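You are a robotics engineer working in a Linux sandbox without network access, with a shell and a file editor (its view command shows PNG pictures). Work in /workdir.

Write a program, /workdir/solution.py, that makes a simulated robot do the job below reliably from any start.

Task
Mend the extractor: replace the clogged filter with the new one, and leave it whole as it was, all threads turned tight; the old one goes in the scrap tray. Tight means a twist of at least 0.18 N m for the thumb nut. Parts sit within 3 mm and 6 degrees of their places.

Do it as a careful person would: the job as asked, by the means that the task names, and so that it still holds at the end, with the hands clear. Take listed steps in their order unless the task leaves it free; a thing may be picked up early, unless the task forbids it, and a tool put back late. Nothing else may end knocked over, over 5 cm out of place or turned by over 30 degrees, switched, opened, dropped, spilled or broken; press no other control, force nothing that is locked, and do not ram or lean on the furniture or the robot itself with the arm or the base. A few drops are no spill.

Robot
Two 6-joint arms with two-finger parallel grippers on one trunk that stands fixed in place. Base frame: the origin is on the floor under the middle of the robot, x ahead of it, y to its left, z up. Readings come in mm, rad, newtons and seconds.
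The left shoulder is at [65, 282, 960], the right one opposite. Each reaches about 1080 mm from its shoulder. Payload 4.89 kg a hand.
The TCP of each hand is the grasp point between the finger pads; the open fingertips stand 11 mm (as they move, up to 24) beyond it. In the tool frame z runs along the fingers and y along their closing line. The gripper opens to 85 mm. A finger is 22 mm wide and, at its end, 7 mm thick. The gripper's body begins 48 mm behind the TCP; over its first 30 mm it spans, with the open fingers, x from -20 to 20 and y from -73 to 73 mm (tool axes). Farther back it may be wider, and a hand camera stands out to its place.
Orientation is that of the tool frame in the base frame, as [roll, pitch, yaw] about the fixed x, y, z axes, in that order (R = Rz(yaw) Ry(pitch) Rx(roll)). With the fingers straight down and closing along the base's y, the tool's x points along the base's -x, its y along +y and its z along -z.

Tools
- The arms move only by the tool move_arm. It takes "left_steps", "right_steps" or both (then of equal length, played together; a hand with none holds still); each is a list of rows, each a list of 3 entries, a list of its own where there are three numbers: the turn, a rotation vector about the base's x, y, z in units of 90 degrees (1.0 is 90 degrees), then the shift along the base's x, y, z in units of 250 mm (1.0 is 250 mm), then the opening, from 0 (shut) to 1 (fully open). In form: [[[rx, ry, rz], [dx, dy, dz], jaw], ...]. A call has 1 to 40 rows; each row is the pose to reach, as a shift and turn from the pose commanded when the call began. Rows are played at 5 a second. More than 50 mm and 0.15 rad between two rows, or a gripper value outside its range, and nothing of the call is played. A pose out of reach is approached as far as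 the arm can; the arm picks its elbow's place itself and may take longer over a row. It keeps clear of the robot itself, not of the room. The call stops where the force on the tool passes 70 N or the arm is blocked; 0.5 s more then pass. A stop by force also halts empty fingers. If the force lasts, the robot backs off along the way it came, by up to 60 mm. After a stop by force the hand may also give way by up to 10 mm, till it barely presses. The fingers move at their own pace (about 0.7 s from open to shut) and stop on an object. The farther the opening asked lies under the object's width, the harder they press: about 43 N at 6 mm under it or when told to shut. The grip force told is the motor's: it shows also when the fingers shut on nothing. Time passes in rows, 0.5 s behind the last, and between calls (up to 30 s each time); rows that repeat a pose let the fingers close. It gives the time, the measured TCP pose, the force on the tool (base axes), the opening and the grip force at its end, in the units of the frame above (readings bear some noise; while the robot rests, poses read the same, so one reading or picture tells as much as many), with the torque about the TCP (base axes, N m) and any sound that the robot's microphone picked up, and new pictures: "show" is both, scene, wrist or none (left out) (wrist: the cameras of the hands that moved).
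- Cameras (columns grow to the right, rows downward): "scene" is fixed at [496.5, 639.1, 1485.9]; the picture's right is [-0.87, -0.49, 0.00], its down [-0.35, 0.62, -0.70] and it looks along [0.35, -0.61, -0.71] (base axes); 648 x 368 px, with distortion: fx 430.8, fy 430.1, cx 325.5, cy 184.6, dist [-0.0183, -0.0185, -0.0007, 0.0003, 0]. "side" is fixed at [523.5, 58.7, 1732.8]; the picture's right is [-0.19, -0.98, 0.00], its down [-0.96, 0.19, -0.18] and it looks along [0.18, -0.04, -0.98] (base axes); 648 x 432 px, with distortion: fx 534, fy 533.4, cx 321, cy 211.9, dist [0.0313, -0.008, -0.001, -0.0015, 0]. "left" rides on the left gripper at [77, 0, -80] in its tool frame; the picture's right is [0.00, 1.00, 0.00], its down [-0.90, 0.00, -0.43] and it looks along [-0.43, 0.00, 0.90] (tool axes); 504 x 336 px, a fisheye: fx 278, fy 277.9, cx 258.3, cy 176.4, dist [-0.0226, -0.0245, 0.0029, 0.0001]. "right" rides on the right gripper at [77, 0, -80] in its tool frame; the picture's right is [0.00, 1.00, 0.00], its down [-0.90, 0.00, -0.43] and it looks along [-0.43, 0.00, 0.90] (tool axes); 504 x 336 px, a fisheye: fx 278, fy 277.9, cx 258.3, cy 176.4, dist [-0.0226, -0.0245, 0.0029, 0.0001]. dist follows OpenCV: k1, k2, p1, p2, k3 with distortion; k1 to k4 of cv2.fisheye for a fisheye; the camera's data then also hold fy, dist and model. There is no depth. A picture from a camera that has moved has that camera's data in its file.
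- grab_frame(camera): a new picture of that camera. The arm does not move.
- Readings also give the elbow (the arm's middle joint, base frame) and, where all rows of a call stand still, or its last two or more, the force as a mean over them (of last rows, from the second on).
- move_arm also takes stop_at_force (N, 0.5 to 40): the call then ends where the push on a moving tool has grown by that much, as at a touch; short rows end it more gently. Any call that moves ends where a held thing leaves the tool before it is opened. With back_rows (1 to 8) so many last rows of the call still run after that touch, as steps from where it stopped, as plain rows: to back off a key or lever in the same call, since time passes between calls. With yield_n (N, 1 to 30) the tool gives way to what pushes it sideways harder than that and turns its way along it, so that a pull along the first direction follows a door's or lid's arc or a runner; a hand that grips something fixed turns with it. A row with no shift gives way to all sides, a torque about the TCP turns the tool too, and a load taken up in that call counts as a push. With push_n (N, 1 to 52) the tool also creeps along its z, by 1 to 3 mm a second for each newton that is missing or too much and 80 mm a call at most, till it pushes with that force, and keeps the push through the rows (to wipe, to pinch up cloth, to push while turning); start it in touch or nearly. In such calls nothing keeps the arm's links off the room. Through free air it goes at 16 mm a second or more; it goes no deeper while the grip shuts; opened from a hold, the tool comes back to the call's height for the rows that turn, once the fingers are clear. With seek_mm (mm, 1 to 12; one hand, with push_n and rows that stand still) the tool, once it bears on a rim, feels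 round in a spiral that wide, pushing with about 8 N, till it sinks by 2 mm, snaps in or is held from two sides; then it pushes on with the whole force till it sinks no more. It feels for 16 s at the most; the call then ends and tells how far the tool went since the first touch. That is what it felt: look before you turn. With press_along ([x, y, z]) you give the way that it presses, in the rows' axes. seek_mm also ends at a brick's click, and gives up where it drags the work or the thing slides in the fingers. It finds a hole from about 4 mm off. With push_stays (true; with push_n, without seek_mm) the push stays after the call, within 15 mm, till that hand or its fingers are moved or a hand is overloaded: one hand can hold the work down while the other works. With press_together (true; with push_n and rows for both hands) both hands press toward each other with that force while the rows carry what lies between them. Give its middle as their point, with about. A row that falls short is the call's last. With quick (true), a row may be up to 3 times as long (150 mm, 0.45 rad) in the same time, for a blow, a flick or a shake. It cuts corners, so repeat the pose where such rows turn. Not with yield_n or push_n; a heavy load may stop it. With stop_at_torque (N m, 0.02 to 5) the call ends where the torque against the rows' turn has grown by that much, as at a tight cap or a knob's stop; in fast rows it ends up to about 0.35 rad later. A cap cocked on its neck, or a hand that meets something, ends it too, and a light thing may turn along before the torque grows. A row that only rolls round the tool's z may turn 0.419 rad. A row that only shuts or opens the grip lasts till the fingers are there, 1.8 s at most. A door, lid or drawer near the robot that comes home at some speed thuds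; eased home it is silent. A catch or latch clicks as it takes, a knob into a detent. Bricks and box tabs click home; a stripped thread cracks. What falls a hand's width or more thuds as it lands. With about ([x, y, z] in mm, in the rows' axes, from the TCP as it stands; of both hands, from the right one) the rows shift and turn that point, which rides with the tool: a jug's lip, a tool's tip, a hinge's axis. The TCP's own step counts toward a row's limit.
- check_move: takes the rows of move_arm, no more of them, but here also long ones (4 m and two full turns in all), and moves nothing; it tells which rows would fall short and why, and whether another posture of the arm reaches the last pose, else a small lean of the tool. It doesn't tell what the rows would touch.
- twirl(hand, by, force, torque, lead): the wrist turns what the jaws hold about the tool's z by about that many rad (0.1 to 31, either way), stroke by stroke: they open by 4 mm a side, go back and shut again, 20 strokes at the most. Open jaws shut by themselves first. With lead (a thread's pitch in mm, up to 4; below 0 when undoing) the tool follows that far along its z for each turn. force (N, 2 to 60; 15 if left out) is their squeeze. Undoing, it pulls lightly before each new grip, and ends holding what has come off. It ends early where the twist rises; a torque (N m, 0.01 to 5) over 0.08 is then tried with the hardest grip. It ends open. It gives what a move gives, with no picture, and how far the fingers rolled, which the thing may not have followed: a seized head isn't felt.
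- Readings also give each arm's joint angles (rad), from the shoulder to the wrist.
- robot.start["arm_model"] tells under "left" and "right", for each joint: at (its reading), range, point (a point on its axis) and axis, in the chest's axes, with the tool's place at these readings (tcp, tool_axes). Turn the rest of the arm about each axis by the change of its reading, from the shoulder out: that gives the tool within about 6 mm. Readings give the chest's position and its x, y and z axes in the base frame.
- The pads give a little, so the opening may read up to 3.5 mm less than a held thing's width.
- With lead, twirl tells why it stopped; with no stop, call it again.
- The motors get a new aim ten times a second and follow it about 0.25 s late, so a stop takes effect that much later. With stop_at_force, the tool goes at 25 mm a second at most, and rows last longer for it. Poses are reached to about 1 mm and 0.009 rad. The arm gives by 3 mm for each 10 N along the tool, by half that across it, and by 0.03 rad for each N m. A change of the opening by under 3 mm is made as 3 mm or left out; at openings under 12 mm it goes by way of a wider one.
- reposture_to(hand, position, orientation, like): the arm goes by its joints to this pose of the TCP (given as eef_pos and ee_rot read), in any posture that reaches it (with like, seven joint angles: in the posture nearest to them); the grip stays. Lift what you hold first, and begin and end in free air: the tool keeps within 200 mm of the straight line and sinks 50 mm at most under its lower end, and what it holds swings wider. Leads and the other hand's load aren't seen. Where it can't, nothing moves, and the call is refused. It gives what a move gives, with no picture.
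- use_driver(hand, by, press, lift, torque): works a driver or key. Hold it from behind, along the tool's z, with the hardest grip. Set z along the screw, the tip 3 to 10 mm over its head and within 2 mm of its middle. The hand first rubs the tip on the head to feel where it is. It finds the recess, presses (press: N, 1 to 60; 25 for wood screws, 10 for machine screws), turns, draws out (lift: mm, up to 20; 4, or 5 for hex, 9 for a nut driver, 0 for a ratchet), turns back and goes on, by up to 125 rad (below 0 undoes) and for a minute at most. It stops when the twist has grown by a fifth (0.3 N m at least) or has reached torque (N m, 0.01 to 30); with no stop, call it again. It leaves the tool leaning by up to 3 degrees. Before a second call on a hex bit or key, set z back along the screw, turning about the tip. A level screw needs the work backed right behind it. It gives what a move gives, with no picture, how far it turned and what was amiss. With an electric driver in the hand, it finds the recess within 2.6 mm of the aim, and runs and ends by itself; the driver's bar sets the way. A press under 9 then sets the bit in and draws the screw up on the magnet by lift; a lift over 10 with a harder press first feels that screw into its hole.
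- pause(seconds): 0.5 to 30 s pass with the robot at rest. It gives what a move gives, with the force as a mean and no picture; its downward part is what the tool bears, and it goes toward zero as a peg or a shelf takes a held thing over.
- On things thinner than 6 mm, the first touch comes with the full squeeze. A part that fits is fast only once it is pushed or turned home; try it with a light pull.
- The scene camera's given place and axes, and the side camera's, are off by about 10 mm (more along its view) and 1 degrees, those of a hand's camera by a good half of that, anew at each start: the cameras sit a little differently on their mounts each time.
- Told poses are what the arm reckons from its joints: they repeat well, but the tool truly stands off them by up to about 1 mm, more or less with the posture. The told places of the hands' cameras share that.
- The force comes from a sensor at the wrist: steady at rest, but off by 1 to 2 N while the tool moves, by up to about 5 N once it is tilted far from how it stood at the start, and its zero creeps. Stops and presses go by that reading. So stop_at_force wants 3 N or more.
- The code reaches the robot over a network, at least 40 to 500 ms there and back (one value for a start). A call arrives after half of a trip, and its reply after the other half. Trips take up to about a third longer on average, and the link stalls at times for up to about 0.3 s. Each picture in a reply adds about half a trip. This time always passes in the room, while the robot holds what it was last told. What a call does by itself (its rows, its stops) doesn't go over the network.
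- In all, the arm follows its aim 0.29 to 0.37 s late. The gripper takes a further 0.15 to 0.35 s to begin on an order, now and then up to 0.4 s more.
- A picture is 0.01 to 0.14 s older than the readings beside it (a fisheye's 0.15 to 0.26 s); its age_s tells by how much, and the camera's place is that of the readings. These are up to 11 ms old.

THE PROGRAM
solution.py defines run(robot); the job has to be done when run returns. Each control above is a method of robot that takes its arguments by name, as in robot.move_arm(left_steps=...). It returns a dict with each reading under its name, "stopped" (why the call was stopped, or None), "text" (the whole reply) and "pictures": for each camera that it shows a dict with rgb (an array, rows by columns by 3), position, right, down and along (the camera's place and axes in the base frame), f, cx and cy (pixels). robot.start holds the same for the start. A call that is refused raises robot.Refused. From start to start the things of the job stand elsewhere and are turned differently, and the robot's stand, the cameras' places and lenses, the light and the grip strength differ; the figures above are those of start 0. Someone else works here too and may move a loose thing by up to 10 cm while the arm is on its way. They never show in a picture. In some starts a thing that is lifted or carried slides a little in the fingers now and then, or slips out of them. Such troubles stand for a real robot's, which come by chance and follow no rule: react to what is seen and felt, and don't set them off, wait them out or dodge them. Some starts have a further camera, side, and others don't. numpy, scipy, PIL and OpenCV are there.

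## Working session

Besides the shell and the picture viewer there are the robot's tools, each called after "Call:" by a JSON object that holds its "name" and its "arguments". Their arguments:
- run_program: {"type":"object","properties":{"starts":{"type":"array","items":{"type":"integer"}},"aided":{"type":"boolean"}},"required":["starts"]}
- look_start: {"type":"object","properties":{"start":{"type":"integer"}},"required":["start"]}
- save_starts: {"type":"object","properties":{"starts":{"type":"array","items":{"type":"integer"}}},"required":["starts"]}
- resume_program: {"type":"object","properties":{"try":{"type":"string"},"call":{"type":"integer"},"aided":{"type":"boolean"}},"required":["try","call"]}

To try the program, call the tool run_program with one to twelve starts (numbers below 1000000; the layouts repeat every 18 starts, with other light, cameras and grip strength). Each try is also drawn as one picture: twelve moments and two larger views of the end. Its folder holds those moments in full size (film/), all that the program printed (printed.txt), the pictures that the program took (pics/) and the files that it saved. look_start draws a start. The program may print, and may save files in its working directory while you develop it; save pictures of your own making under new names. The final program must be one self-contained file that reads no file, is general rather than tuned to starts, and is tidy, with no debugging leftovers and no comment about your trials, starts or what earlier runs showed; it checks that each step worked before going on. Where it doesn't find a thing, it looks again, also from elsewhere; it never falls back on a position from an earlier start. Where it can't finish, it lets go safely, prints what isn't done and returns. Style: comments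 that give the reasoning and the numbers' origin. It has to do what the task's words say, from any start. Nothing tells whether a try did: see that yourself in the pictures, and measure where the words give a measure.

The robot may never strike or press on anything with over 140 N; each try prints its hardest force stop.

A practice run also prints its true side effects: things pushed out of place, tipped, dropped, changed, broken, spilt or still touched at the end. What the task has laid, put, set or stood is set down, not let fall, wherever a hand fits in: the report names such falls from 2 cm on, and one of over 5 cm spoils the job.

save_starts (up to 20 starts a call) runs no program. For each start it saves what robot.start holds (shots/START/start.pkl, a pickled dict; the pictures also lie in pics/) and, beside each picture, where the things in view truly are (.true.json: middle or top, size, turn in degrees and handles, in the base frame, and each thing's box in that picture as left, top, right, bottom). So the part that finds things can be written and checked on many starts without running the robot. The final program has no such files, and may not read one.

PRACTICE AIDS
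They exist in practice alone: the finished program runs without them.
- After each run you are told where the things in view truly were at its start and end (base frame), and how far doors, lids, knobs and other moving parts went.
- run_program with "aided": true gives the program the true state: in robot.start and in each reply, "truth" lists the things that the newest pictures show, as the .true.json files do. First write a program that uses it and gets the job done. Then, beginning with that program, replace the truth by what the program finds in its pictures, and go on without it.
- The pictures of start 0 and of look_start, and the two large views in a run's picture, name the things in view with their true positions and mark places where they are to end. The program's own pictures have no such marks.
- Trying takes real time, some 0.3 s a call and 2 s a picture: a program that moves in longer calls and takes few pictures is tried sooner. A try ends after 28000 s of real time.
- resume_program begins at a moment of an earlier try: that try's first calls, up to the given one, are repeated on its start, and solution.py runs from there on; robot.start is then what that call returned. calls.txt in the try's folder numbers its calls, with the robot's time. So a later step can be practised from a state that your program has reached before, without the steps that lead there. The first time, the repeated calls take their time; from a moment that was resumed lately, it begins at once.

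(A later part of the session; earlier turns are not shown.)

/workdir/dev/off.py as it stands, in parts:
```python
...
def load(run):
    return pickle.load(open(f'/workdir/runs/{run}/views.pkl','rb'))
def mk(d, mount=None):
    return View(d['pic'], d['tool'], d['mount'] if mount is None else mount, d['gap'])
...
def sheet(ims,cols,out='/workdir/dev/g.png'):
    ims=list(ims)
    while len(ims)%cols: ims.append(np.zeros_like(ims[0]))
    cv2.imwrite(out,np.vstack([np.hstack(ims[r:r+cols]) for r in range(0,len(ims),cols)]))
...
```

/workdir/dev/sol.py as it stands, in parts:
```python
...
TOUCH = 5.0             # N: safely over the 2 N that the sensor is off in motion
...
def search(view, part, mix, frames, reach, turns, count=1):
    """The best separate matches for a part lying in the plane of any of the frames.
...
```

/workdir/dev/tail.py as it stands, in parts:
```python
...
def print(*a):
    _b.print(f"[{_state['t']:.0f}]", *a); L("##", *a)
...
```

```bash
cd /workdir && for s in 0 2 4 5 7 8 10 12 13 14 15; do echo "== $s"; grep -E "FEEL|CAL" runs/011_start$s/log.txt | cut -c11-80 | tr '\n' ';'; echo; python3 - $s <<'E'
import sys,re
L=open(f'runs/011_start{sys.argv[1]}/log.txt').read().split('\n')
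out=[];last=''
for l in L:
    m=re.search(r'check_hold (\w+).*?ERR (\[.*?\]) (\S+) tilt (\d+)',l)
    if m: last=m.group(1)[:3]+' E'+re.sub(r'\s+',' ',m.group(2))
    m=re.search(r'HOLD (\[.*?\]) yaw (\S+) tilt (\S+)',l)
    if m: out.append(f"{last} H{re.sub(r' +',' ',m.group(1))} t{180-float(m.group(3)):.1f}")
    m=re.search(r'>put \w (\S+ \S+ \S+).*TOUCH',l)
    if m: out.append('@'+m.group(1).split()[2]+'\n')
print(' '+' '.join(out))
E
done 2>&1 | cut -c1-220
```

```text
== 0
FEEL left [809.09  82.02 819.72] yaw 90.33 tilt 0.0;CAL left [807.07  80.25 819.72] yaw 89.85 tilt 0.0 [ 76.21  -0.82 -87.;CAL right [806.97  80.1  819.72] yaw 90.01 tilt 0.0 [ 85.71  -0.42 -88;
 thu E[ 0.91 0.89 -0.39] H[-0.86 0.03 26.29] t0.7 @766.0
 thu E[ 0.81 0.25 -0.18] H[-0.87 0.08 26.38] t1.0 @765.9
 gri E[-0.15 -0.46 0.75] H[ 0.02 -0.01 29.15] t0.2 @769.4
 clo E[ 0.06 -0.58 0.62] H[ 0.09 -0.05 36.68] t0.1 @781.0
 new E[0.11 0.31 0.58] H[-0.28 0.08 37.82] t0.0 new E[0.19 0.22 0.59] H[-0.28 0.08 37.82] t0.1 @828.3
 gri E[-0.19 0.29 0.04] H[-0.42 0.02 29.66] t0.1 gri E[ 0.09 0.08 -0.49] H[-0.42 0. 29.69] t0.1 @849.4
 thu E[ 0.41 -0.39 0.19] H[-0.1 -0.08 25.6 ] t0.9 thu E[ 0.66 -0.3 -0.62] H[-0.22 -0.08 25.72] t0.9 @855.8
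 thu E[ 0.2 -0.32 -0.47] H[-0.11 -0.14 25.56] t1.2 thu E[ 0.65 0.37 -0.05] H[-0.23 -0.13 25.65] t1.3 @855.6

== 2
FEEL left [852.84  77.55 819.82] yaw 89.69 tilt 0.0;CAL left [857.06  80.71 819.82] yaw 90.00 tilt 0.0 [ 75.78  -0.94 -78.;CAL right [857.08  79.77 819.82] yaw 90.01 tilt 0.0 [ 69.52  -1.78 -82;
 thu E[ 0.16 0.95 -0.22] H[ 0.11 -0.08 25.32] t0.3 @765.7
 thu E[0.19 0.55 0.06] H[-0.42 -0.15 25.34] t0.4 @765.3
 gri E[-0.3 0.54 -0.79] H[ 0.5 -0.15 30.09] t0.4 @770.1
 clo E[0.54 0.13 0.9 ] H[ 3.01 0.06 38.35] t10.4 @782.4
 new E[-0.1 0.69 0.6 ] H[-0.16 -0.12 37.7 ] t0.5 new E[0.59 0.19 0.62] H[-0.15 -0.13 37.68] t0.5 @828.3
 gri E[ 0.64 0.6 -0.5 ] H[-0.65 -0.1 29.61] t0.1 gri E[-0.48 0.71 -0.48] H[-0.64 -0.12 29.58] t0.1 @849.5
 thu E[0.27 0.89 0.88] H[ 0.64 -0.32 24.92] t1.3 thu E[-0.59 0.37 1.09] H[ 0.96 -0.39 24.51] t1.5 @855.3
 thu E[ 1.57 0.3 -1.24] H[-0.16 -0.08 26.44] t0.8 thu E[0.75 0.47 0.04] H[ 0.7 -0.12 25.57] t0.2 @855.7

== 4
FEEL right [861.75 -20.23 820.22] yaw 89.48 tilt 0.0;CAL right [856.9  -19.98 820.22] yaw 89.93 tilt 0.0 [ 68.54  -0.99 -73;CAL left [856.72 -20.01 820.22] yaw 89.93 tilt 0.0 [ 79.42  -1.78 -72.;
 thu E[-0.12 -0.06 0.33] H[-0.71 0.26 26.67] t0.3 @766.9
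 thu E[-0.04 0.72 0.59] H[-0.4 0.24 27.51] t0.3 @768.0
 gri E[-1.01 0.26 0.36] H[ 0.12 0.5 29.54] t0.1 @770.3
 clo E[0.53 0.51 0.96] H[ 0.08 0.26 37.04] t0.5 @782.1
 new E[-0.33 0.39 1.42] H[ 1.44 0.28 39.19] t4.8 new E[-0.22 0.3 0.51] H[ 1.44 0.29 39.2 ] t4.7 @829.9
 gri E[-0.43 0.14 0.43] H[-0.15 0.43 29.67] t0.2 gri E[-0.24 0.14 0.22] H[-0.15 0.46 29.68] t0.2 @850.2
 thu E[ 0.49 -0.28 0.51] H[-0.6 0.53 25.79] t1.2 thu E[0.52 0.18 0.46] H[-0.47 0.21 25.94] t0.4 @856.0
 thu E[0.03 0.31 0.98] H[ 0.66 0.55 24.62] t1.1 thu E[0.22 0.95 0.35] H[ 0.3 0.54 24.84] t0.9 @855.6

== 5
FEEL left [813.5   25.18 819.94] yaw 89.98 tilt 0.0;CAL left [806.71  30.   819.94] yaw 89.96 tilt 0.0 [ 82.65   2.22 -91.;CAL right [807.38  29.7  819.94] yaw 89.97 tilt 0.0 [ 70.01   1.7  -82;
 thu E[ 0.01 -0.01 -0.11] H[-0.12 -0.18 24.91] t0.5 @765.1
 thu E[ 1.57 -0.58 -0.41] H[-1.09 -0.18 27.3 ] t1.1 @766.7
 gri E[-0.13 -0.38 -0.26] H[-0.12 -0.21 29.36] t0.2 @769.5
 clo E[ 0.52 -0.32 1. ] H[-0.22 -0.18 37.7 ] t0.1 @782.2
 new E[-0.53 0.17 0.49] H[-0.18 -0.09 37.81] t0.1 new E[-0.48 -0.08 0.44] H[-0.21 -0.1 37.86] t0.1 @828.5
 gri E[-0.26 0.49 -0.82] H[-0.28 -0.22 30.52] t0.1 gri E[-0.24 0.43 -0.46] H[-0.25 -0.19 30.36] t0.1 @849.9
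 thu E[ 1. -0.55 -0.74] H[-0.89 -0.32 26.24] t0.9 thu E[ 1.18 -0.53 -1.15] H[-1.29 -0.28 26.44] t1.3 @855.7
 thu E[ 0.36 -0.12 -0.53] H[-0.31 -0.11 26.03] t0.2 thu E[ 0.83 -0.04 -0.51] H[-0.48 -0.15 26.22] t0.2 @856.2

== 7
FEEL left [863.43  75.17 820.44] yaw 89.52 tilt 0.0;CAL left [857.12  78.96 820.44] yaw 89.94 tilt 0.0 [ 83.12   1.29 -93.;CAL right [857.47  79.88 820.44] yaw 90.02 tilt 0.0 [ 74.66   1.33 -92;
 thu E[ 1.43 -0.51 0.02] H[-1.6 -0.07 26.07] t1.2 @766.2
 thu E[ 0.85 -0.84 0.98] H[ 0.16 -0.07 25.12] t0.7 @765.7
 gri E[ 0. -0.79 0.94] H[ 0.15 -0.09 28.96] t0.2 @770.3
 clo E[1.05 0.17 0.51] H[ 1.9 0.1 38.77] t10.3 @782.8
 new E[ 0.35 -1.15 1.85] H[ 0.13 -0.15 37.85] t0.3 new E[ 0.35 -1.13 0.94] H[ 0.12 -0.14 37.86] t0.3 @829.5
 gri E[ 0.24 -0.1 1.09] H[ 0.32 -0.1 29.41] t0.4 gri E[ 0.39 -0.59 0.41] H[ 0.34 -0.08 29.39] t0.4 @850.3
 thu E[-0.4 -0.94 1.2 ] H[ 0.77 -0.16 24.99] t0.7 thu E[-0.9 -0.84 1.21] H[ 0.82 -0.29 24.68] t0.1 @856.4
 thu E[-0.32 -1.19 0.68] H[ 0.17 -0.21 25.12] t0.5 thu E[ 0.97 -1.93 -0.65] H[-0.87 -0.08 25.95] t0.9 @855.7

== 8
FEEL left [805.35 127.82 821.02] yaw 90.22 tilt 0.0;CAL left [807.59 130.11 821.02] yaw 89.93 tilt 0.0 [ 75.9    2.52 -73.;CAL right [806.77 130.11 821.02] yaw 90.09 tilt 0.0 [ 81.2    3.81 -90;
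 thu E[0.14 0.4 1.85] H[ 0.34 0.15 24.95] t0.2 @766.7
 thu E[1.39 0.37 0.97] H[-2.15 0.01 26.82] t1.8 @767.4
 gri E[1.11 0.22 1.77] H[-0.35 0.19 29.03] t0.1 @770.9
 clo E[0.6 0.36 0.63] H[ 2.51 0.2 39.14] t10.2 @783.9
 new E[0.21 0.46 1.46] H[ 0.22 0.04 37.64] t0.1 new E[ 0.07 -0.1 1.41] H[ 0.19 0.03 37.69] t0.1 @829.7
 gri E[ 0.68 -0.08 1.24] H[ 0.28 0.14 29.56] t0.1 gri E[ 0.99 -0.17 1.64] H[ 0.3 0.15 29.66] t0.1 @851.1
 thu E[1.21 0.85 1.15] H[-0.57 0.43 25.44] t1.5 thu E[1.95 0.71 0.96] H[-0.3 0.31 25.24] t0.9 @856.3
 thu E[ 1.36 -0.47 0.26] H[-0.48 0.07 26.34] t0.6 thu E[1.3 0.35 1.21] H[-0. 0.04 25.99] t0.7 @857.3

== 10
FEEL right [853.2  -66.51 820.09] yaw 90.34 tilt 0.0;CAL right [857.26 -70.21 820.09] yaw 90.13 tilt 0.0 [ 74.4   -3.21 -81;CAL left [856.89 -70.17 820.09] yaw 90.15 tilt 0.0 [ 80.06  -6.37 -84.;
 thu E[ 0.66 -0.83 0.08] H[-0.57 -0.31 26.12] t1.2 @767.0
 thu E[ 1.7 -0.75 -0.29] H[-1.78 0.04 26.49] t1.5 @766.6
 gri E[ 0.25 -0.07 0.25] H[-0.91 -0.1 30.04] t0.3 @770.6
 clo E[ 1.04 -0.57 0.85] H[-0.06 -0.25 37.55] t0.8 @782.1
 new E[ 0.54 -0.05 0.69] H[ 2.39 0.12 39.19] t10.0 new E[0.82 0.04 0.58] H[ 2.39 0.11 39.2 ] t10.0 @829.8
 gri E[ 0.58 0.38 -0. ] H[ 0. 0.01 29. ] t0.1 gri E[-0.01 0.29 0.1 ] H[ 0.04 -0.01 29.2 ] t0.1 @849.5
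 thu E[ 0.23 -0.55 0.05] H[-0.19 -0.19 25.45] t0.5 thu E[ 1.15 -0.53 0.9 ] H[-0.2 -0.25 25.4 ] t0.6 @856.0
 thu E[ 0.48 -0.07 1.02] H[ 0.38 -0.17 24.38] t0.8 thu E[ 0.26 -0.54 0.15] H[ 0.12 -0.29 24.55] t1.1 @855.1

== 12
FEEL right [851.8  -23.51 820.14] yaw 89.55 tilt 0.0;CAL right [857.17 -19.29 820.14] yaw 89.95 tilt 0.0 [ 72.6   -3.86 -78;CAL left [857.05 -20.71 820.14] yaw 89.89 tilt 0.0 [ 73.37   0.5  -77.;
 thu E[ 0.53 0.23 -0.58] H[-0.72 0.07 28.38] t0.4 @768.1
 thu E[0.33 0.85 0.58] H[-0.86 0.2 25.02] t0.8 @765.3
 gri E[-0.6 1.1 0.07] H[-0.01 0.33 29.53] t0.2 @769.9
 clo E[0.38 0.63 1.01] H[ 0.31 0.27 36.99] t0.3 @781.6
 new E[ 0.45 -0.89 0.97] H[ 1.33 0.05 38.54] t4.7 new E[ 0.35 -0.01 0.08] H[ 1.33 0.05 38.55] t4.7 @829.3
 gri E[-0.38 0.63 0.53] H[ 0.12 0.31 29.47] t0.1 gri E[-0.23 0.71 0.09] H[ 0.15 0.36 29.41] t0.0 @849.6
 thu E[-0.29 -0.07 0.07] H[ 0.16 0.12 25.33] t0.7 thu E[ 0.43 -0.83 0.38] H[-0.06 0.19 25.42] t1.0 @855.5
 thu E[-0.89 1.11 0.89] H[ 1.01 0.14 24.41] t1.3 thu E[-0.54 0.94 0.67] H[ 0.83 0.09 24.53] t1.4 @855.6

== 13
FEEL left [858.88  27.79 820.19] yaw 90.03 tilt 0.0;CAL left [857.3   30.7  820.19] yaw 89.92 tilt 0.0 [ 79.53   3.02 -71.;CAL right [856.98  30.02 820.19] yaw 89.93 tilt 0.0 [ 78.83   1.04 -67;
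 thu E[ 1.01 0.46 -0.5 ] H[-1.12 0.41 26.6 ] t0.4 @766.1
 thu E[0.17 0.08 0.46] H[ 0.43 0.2 26.64] t0.7 @767.5
 gri E[ 0.4 -0.22 0.21] H[-0.09 0.39 29.69] t0.2 @769.6
 clo E[0.17 0.12 0.49] H[ 1.69 0.14 38.21] t5.2 @782.8
 new E[0.06 1.34 0.79] H[ 0.02 0.59 37.01] t0.3 new E[0.55 1.52 1.1 ] H[ 0.02 0.58 37. ] t0.3 @828.0
 gri E[0.63 0.86 0.05] H[ 0.04 0.42 29.45] t0.2 gri E[ 0.52 -0.23 0.25] H[ 0.05 0.42 29.35] t0.2 @849.4
 thu E[ 2.8 0.98 -1.36] H[-1.9 0.65 27.16] t2.2 thu E[ 2.02 0.13 -0.5 ] H[-1.1 0.54 26.57] t1.4 @856.0
 thu E[ 2. 1.34 -1.3 ] H[-2.04 0.48 26.79] t2.0 thu E[ 1.24 0.47 -0.93] H[-1.55 0.4 26.49] t1.3 @859.6
 thu E[ 1.16 0.45 -0.66] H[-1.27 0.3 26.13] t1.4 thu E[ 1.18 0.53 -0.47] H[-1.16 0.29 26.05] t1.2 @859.9
 thu E[ 1.04 0.65 -0.6 ] H[-1.07 0.35 25.98] t1.2 thu E[ 1. 0.55 -0.84] H[-1.12 0.35 26.02] t1.2 @855.9

== 14
FEEL left [854.77 135.97 820.62] yaw 90.64 tilt 0.0;CAL left [857.16 129.97 820.62] yaw 90.11 tilt 0.0 [ 77.42  -3.05 -82.;CAL right [856.35 130.1  820.62] yaw 89.92 tilt 0.0 [ 77.69  -4.98 -81;
 thu E[ 0.98 -0.07 0.14] H[-1.44 -0.13 25.96] t0.8 @766.0
 thu E[ 0.74 -0.5 1.18] H[-0.54 -0.31 25.52] t0.9 @766.2
 gri E[-0.23 -0.38 1.06] H[ 0.03 -0.16 29.64] t0.1 @770.5
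 clo E[-0.68 -0.09 0.84] H[ 3.51 0.15 39.62] t15.0 @783.8
 new E[-0.11 -0.72 1.13] H[-0.28 -0.06 37.97] t0.2 new E[-0.21 0.28 1.43] H[-0.27 -0.06 37.97] t0.2 @829.5
 gri E[0.28 0.09 0.13] H[-0.04 -0.2 29.57] t0.2 gri E[-0.1 0.01 0.76] H[-0.02 -0.16 29.44] t0.2 @850.4
 thu E[0.79 0.21 0.05] H[-0.37 -0.19 25.75] t0.8 thu E[0.85 0.18 0.11] H[-0.18 -0.34 25.49] t1.4 @855.7
 thu E[0.21 0.43 0.28] H[ 0.44 -0.36 25.42] t1.3 thu E[ 0.16 -0.28 1.06] H[ 0.32 -0.3 25.44] t1.2 @856.2

== 15
FEEL right [804.44 -63.27 820.14] yaw 89.46 tilt 0.0;CAL right [807.   -70.27 820.14] yaw 90.10 tilt 0.0 [ 73.98  -5.87 -79;CAL left [806.92 -70.12 820.14] yaw 90.04 tilt 0.0 [ 77.56  -1.33 -83.;
 thu E[0.41 0.62 0.43] H[-0.56 0.32 26.17] t0.6 @766.9
 thu E[ 0.41 -0.24 0.23] H[-0.35 0.44 27.38] t0.5 @767.7
 gri E[-0.17 -0.42 0.83] H[ 0.34 0.37 29.27] t0.2 @770.0
 clo E[ 0.02 -0.27 0.58] H[ 0.13 0.28 37.32] t0.2 @782.0
 new E[ 0.46 -0.47 0.18] H[-0.03 -0.1 37.52] t0.3 new E[-0.22 -0.39 0.14] H[-0.06 -0.1 37.56] t0.3 @827.9
 gri E[-0.14 0.1 0.34] H[-0.13 0.42 29.66] t0.2 gri E[-0.14 0.19 0.12] H[-0.12 0.43 29.68] t0.2 @850.2
 thu E[-0.05 0.62 0.93] H[-0.23 0.32 25.37] t0.4 thu E[-0.17 0.67 0.49] H[-0.17 0.26 25.31] t0.6 @856.0
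 thu E[-0. 0.19 0.61] H[-0.26 0.47 24.79] t0.7 thu E[0.15 0.19 0.77] H[-0.69 0.38 25.13] t0.7 @855.3
```

```bash
cd /workdir && for s in 0 5 12 15; do echo "== $s"; awk '/done: take off the second/{p=1} !p' runs/011_start$s/log.txt | grep -E "unscrew|NUTH" | cut -c1-190; done; awk '/done: fit the grille/{p=1} /let_go/{p=0} p' runs/011_start8/log.txt | grep -E "DET|##" | cut -c1-130; python3 -c "
import pickle;V=pickle.load(open('runs/011_start1/views.pkl','rb'));print(V[15]['truth'])"
```

```text
== 0
[   78.3] NUTH 13 -0.027132620570000654
[  154.3]   unscrew>twirl l 807.0 145.5 851.5 | -179.3 0.1 -40.0 F 0.0 0.3 -0.1 T 0.0 g 38.8  ['fingers rolled: -15.01', 'strokes: 6']
[  223.0]   unscrew>twirl l 806.8 145.5 854.2 | -179.5 0.1 -40.6 F -0.6 0.7 0.2 T 0.01 g 38.8  ['fingers rolled: -12.566', 'strokes: 5']
[  289.5]   unscrew>twirl l 806.6 145.9 860.6 | -179.7 0.2 -40.5 F -0.5 0.1 -0.2 T 0.0 g 26.0 it has come off its thread and is still held ['fingers rolled: -12.566', 'strokes: 5']
[  291.6]   take_off_nut>unscrew l 806.6 145.9 874.6 | -179.7 0.2 -40.5 F 0.6 -0.1 -0.8 T 0.01 g 26.0  
[  316.9] NUTH 16 0.6644695256080695
[  392.2]   unscrew>twirl l 806.9 14.7 851.7 | -179.5 0.1 -50.4 F -0.5 0.5 -0.1 T 0.0 g 38.8  ['fingers rolled: -14.835', 'strokes: 6']
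[  460.5]   unscrew>twirl l 806.9 14.4 854.1 | -179.5 0.5 -50.6 F 0.0 0.3 -0.1 T 0.0 g 38.8  ['fingers rolled: -12.566', 'strokes: 5']
[  529.3]   unscrew>twirl l 807.3 14.6 856.6 | -179.8 0.5 -51.0 F -0.8 0.3 -0.2 T 0.01 g 38.8  ['fingers rolled: -12.566', 'strokes: 5']
[  596.7]   unscrew>twirl l 807.2 14.7 856.5 | 180.0 0.2 -90.1 F -0.2 0.5 -0.1 T 0.01 g 38.4  ['fingers rolled: -8.692', 'strokes: 5']
[  632.6]   unscrew>twirl l 807.4 14.9 861.0 | 179.8 0.2 -50.3 F 0.1 0.1 -0.8 T 0.0 g 25.3 it has come off its thread and is still held ['fingers rolled: -6.981', 'strokes: 3']
[  634.8]   take_off_nut>unscrew l 807.3 15.1 875.3 | 179.8 0.2 -50.3 F -0.1 0.7 -1.3 T -0.01 g 25.3  
== 5
[   83.0] NUTH 13 0.26610258549555965
[  159.9]   unscrew>twirl l 806.8 95.4 852.6 | -179.7 0.5 -39.9 F 0.1 0.1 0.2 T 0.03 g 38.9  ['fingers rolled: -15.01', 'strokes: 6']
[  228.6]   unscrew>twirl l 806.9 95.3 855.6 | -179.6 0.5 -40.3 F -0.2 0.3 -0.1 T 0.04 g 38.9  ['fingers rolled: -12.566', 'strokes: 5']
[  298.3]   unscrew>twirl l 806.5 95.5 858.5 | -179.7 0.5 -40.4 F 0.2 0.3 0.1 T 0.03 g 38.9  ['fingers rolled: -12.566', 'strokes: 5']
[  381.0]   unscrew>twirl l 806.7 95.5 857.8 | -179.9 0.5 -104.8 F -0.3 0.4 0.4 T 0.05 g 39.2  ['fingers rolled: -11.362', 'strokes: 6']
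[  402.7]   unscrew>twirl l 807.0 95.6 860.9 | 179.9 -0.2 -45.0 F 0.0 0.6 -0.3 T 0.0 g 24.8 it has come off its thread and is still held ['fingers rolled: -4.189', 'strokes: 2']
[  405.0]   take_off_nut>unscrew l 807.1 95.6 874.7 | 179.9 -0.2 -45.0 F -0.2 0.2 -0.5 T 0.01 g 24.8  
[  435.8] NUTH 16 0.5387981281912744
[  512.5]   unscrew>twirl r 807.6 -35.8 852.0 | 179.7 -0.4 -9.8 F -0.4 -0.1 -0.4 T -0.02 g 38.3  ['fingers rolled: -15.533', 'strokes: 6']
[  581.8]   unscrew>twirl r 807.4 -35.8 854.7 | -179.9 -0.6 -9.8 F 0.0 -0.2 -0.7 T -0.02 g 38.9  ['fingers rolled: -12.566', 'strokes: 5']
[  647.4]   unscrew>twirl r 807.3 -35.8 861.4 | 179.7 -0.8 -10.1 F -0.2 0.2 -1.4 T -0.03 g 25.9 it has come off its thread and is still held ['fingers rolled: -12.566', 'strokes: 5']
[  649.7]   take_off_nut>unscrew r 807.3 -35.9 875.8 | 179.7 -0.8 -10.1 F -0.1 0.1 -1.0 T -0.03 g 25.9  
== 12
[   74.4] NUTH 13 0.30539866218862244
[  147.9]   unscrew>twirl l 856.9 45.0 852.9 | -179.9 -0.7 -50.0 F -0.4 -0.5 0.1 T 0.02 g 38.9  ['fingers rolled: -14.835', 'strokes: 6']
[  214.1]   unscrew>twirl l 856.9 45.2 855.3 | 179.9 0.5 -49.6 F -0.4 0.2 -0.1 T 0.02 g 38.9  ['fingers rolled: -12.566', 'strokes: 5']
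[  277.6]   unscrew>twirl l 856.9 44.9 863.2 | -179.7 0.2 -49.5 F 0.1 -0.2 -0.6 T 0.02 g 25.9 it has come off its thread and is still held ['fingers rolled: -12.566', 'strokes: 5']
[  279.5]   take_off_nut>unscrew l 857.1 44.9 877.0 | -179.7 0.2 -49.5 F -0.1 -0.2 -0.7 T 0.0 g 25.9  
[  305.7] NUTH 16 -0.3366402913507045
[  379.0]   unscrew>twirl r 857.1 -85.0 853.3 | 180.0 -0.8 -10.4 F -0.4 0.0 0.4 T 0.0 g 38.9  ['fingers rolled: -15.533', 'strokes: 6']
[  444.8]   unscrew>twirl r 857.1 -85.2 855.7 | -179.5 -0.4 -9.9 F -0.6 0.4 0.5 T 0.0 g 38.9  ['fingers rolled: -12.566', 'strokes: 5']
[  511.0]   unscrew>twirl r 857.3 -85.1 858.4 | -179.3 0.1 -19.6 F -0.2 0.4 0.4 T -0.01 g 38.9  ['fingers rolled: -12.392', 'strokes: 5']
[  585.1]   unscrew>twirl r 857.1 -85.3 857.2 | 180.0 0.4 -134.0 F -0.8 0.1 0.2 T -0.02 g 38.9  ['fingers rolled: -7.418', 'strokes: 7']
[  641.2]   unscrew>twirl r 857.4 -84.4 861.5 | -179.9 0.1 -13.9 F -0.3 -0.2 -0.6 T -0.01 g 25.7 it has come off its thread and is still held ['fingers rolled: -11.519', 'strokes: 5']
[  643.0]   take_off_nut>unscrew r 857.1 -84.4 875.7 | -179.9 0.1 -13.9 F -0.9 0.0 -0.8 T -0.02 g 25.7  
== 15
[   84.6] NUTH 13 0.23598150166026244
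[  161.1]   unscrew>twirl r 807.2 -4.7 852.3 | 179.7 -0.3 -9.9 F -0.3 -0.5 0.5 T -0.02 g 38.9  ['fingers rolled: -15.533', 'strokes: 6']
[  230.2]   unscrew>twirl r 807.2 -4.5 855.3 | 180.0 -0.2 -10.2 F -0.3 -0.5 -0.3 T -0.01 g 38.9  ['fingers rolled: -12.566', 'strokes: 5']
[  299.4]   unscrew>twirl r 806.9 -4.6 858.3 | -180.0 -0.5 -10.5 F 0.3 -0.6 0.7 T 0.0 g 38.9  ['fingers rolled: -12.566', 'strokes: 5']
[  368.6]   unscrew>twirl r 807.1 -4.3 861.9 | 179.5 -0.3 -11.0 F 0.4 -0.5 0.1 T 0.02 g 26.0 it has come off its thread and is still held ['fingers rolled: -12.566', 'strokes: 5']
[  370.8]   take_off_nut>unscrew r 807.1 -4.4 875.8 | 179.5 -0.2 -11.0 F 0.2 -0.6 -0.1 T -0.01 g 26.0  
[  398.9] NUTH 16 0.4213724035842006
[  474.4]   unscrew>twirl r 807.3 -136.0 852.9 | -179.6 0.5 -20.5 F 0.1 -0.6 0.3 T 0.01 g 38.9  ['fingers rolled: -15.359', 'strokes: 6']
[  542.9]   unscrew>twirl r 806.8 -135.4 855.1 | -179.7 0.5 -20.6 F 0.3 -0.8 1.0 T 0.01 g 38.9  ['fingers rolled: -12.566', 'strokes: 5']
[  609.0]   unscrew>twirl r 806.9 -136.1 862.6 | -179.6 0.5 -21.0 F -0.6 -0.4 -0.1 T 0.0 g 26.0 it has come off its thread and is still held ['fingers rolled: -12.566', 'strokes: 5']
[  611.3]   take_off_nut>unscrew r 806.9 -136.1 876.6 | -179.6 0.5 -21.0 F -0.2 0.1 -0.4 T -0.02 g 26.0  
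[  784.1] ## done: fit the grille
[  788.9] DET 48 sightings thumb nut  | [682.2  252.66 740.17] yaw 89.94 tilt 1.0 ERR [ 1.14 -0.23 -0.33] 0.0 tilt 0 | [672.87 103
[  791.4] DET 49 confirm thumb nut  | [681.54 253.03 740.99] yaw 89.94 tilt 0.0 ERR [0.54 0.03 0.49] 0.0 tilt 0 | [681.65 253.03 7
[  793.7] DET 50 confirm thumb nut 
[  793.7] ##   the thumb nut is no longer where it was seen; trying again
[  802.9] DET 52 sightings thumb nut  | [758.76 284.72 735.57] yaw 89.93 tilt 0.6 ERR [ 5.72  0.78 -4.93] 0.0 tilt 0 | [672.83 103
[  805.6] DET 53 confirm thumb nut  | [754.04 284.39 741.01] yaw 89.93 tilt 0.0 ERR [1.04 0.39 0.51] 0.0 tilt 0 | [754.17 284.4  7
[  808.0] DET 54 confirm thumb nut  | [754.36 284.35 741.01] yaw 89.93 tilt 0.0 ERR [1.36 0.35 0.51] 0.0 tilt 0 | [754.44 284.37 7
[  810.1] DET 55 confirm thumb nut  | [754.47 284.48 741.02] yaw 89.93 tilt 0.0 ERR [1.47 0.48 0.52] 0.0 tilt 0 | [754.53 284.5  7
[  822.5] DET 56 check_hold thumb nut  | [808.27 196.04 863.66] yaw 89.88 tilt 1.5 ERR [1.21 0.85 1.15] 0.0 tilt 1
[  824.9] DET 57 check_hold thumb nut  | [807.95 195.66 849.46] yaw 89.86 tilt 0.4 ERR [1.95 0.71 0.96] 0.0 tilt 1 | [808.03 195.6
[{'name': 'new filter', 'centre': [818.0, 280.0, 753.0], 'size': [110.0, 110.0, 27.0], 'yaw': 91.0, 'tilt': 0, 'foot_top_z': [740.0, 767.0]}, {'name': 'filter grille', 'centre': [807.0, 80.0, 832.0], 'size': [150.0, 124.0, 24.0], 'yaw': -90.0, 'tilt': 0, 'foot_top_z': [820.0, 844.0]}, {'name': 'thumb nut', 'centre': [793.0, 138.0, 833.0], 'size': [26.0, 26.0, 15.0], 'yaw': -152.0, 'tilt': 20, 'foot_top_z': [821.0, 845.0]}, {'name': 'thumb nut', 'centre': [807.0, 14.0, 831.0], 'size': [26.0, 26.0, 15.0], 'yaw': -90.0, 'tilt': 0, 'foot_top_z': [824.0, 839.0]}, {'name': 'clogged filter', 'centre': [807.0, 80.0, 803.0], 'size':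 [110.0, 110.0, 27.0], 'yaw': -90.0, 'tilt': 0, 'foot_top_z': [790.0, 817.0]}, {'name': 'scrap tray', 'top': [842.0, -145.0, 744.0], 'size': [150.0, 140.0], 'yaw': -90.0}, {'name': 'extractor leaflet', 'centre': [1049.0, 139.0, 873.0], 'size': [420.0, 193.0, 265.0], 'yaw': -90.0, 'tilt': 0, 'foot_top_z': [740.0, 1005.0]}, {'name': 'scrap tray', 'centre': [842.0, -145.0, 754.0], 'size': [160.0, 150.0, 28.0], 'yaw': -90.0, 'tilt': 0, 'foot_top_z': [740.0, 768.0]}]
```

```bash
cd /workdir/dev && python3 -c "import cv2,scipy,numpy;print(cv2.__version__,scipy.__version__,numpy.__version__)"; cp sol.py sol_v2.py; cat > t13.py <<'E'
from off import *
ims=[]
for run in ('011_start0','011_start5','011_start8','011_start13','011_start15','011_start7'):
    V=load(run)
    i=[k for k,d in enumerate(V) if d['by']=='look_from' and d['tool'][2,3]>960][-2]
    v=mk(V[i])
    im=v.rgb@np.array([0,-1,1],np.float32)
    ims.append(cv2.cvtColor(np.clip(cv2.GaussianBlur(im,(0,0),1)*3,0,255).astype(np.uint8),cv2.COLOR_GRAY2BGR))
    ims.append(v.lens['rgb'][...,::-1].copy())
sheet(ims,4)
E
python3 t13.py
```

```text
4.12.0 1.16.1 2.3.5
```

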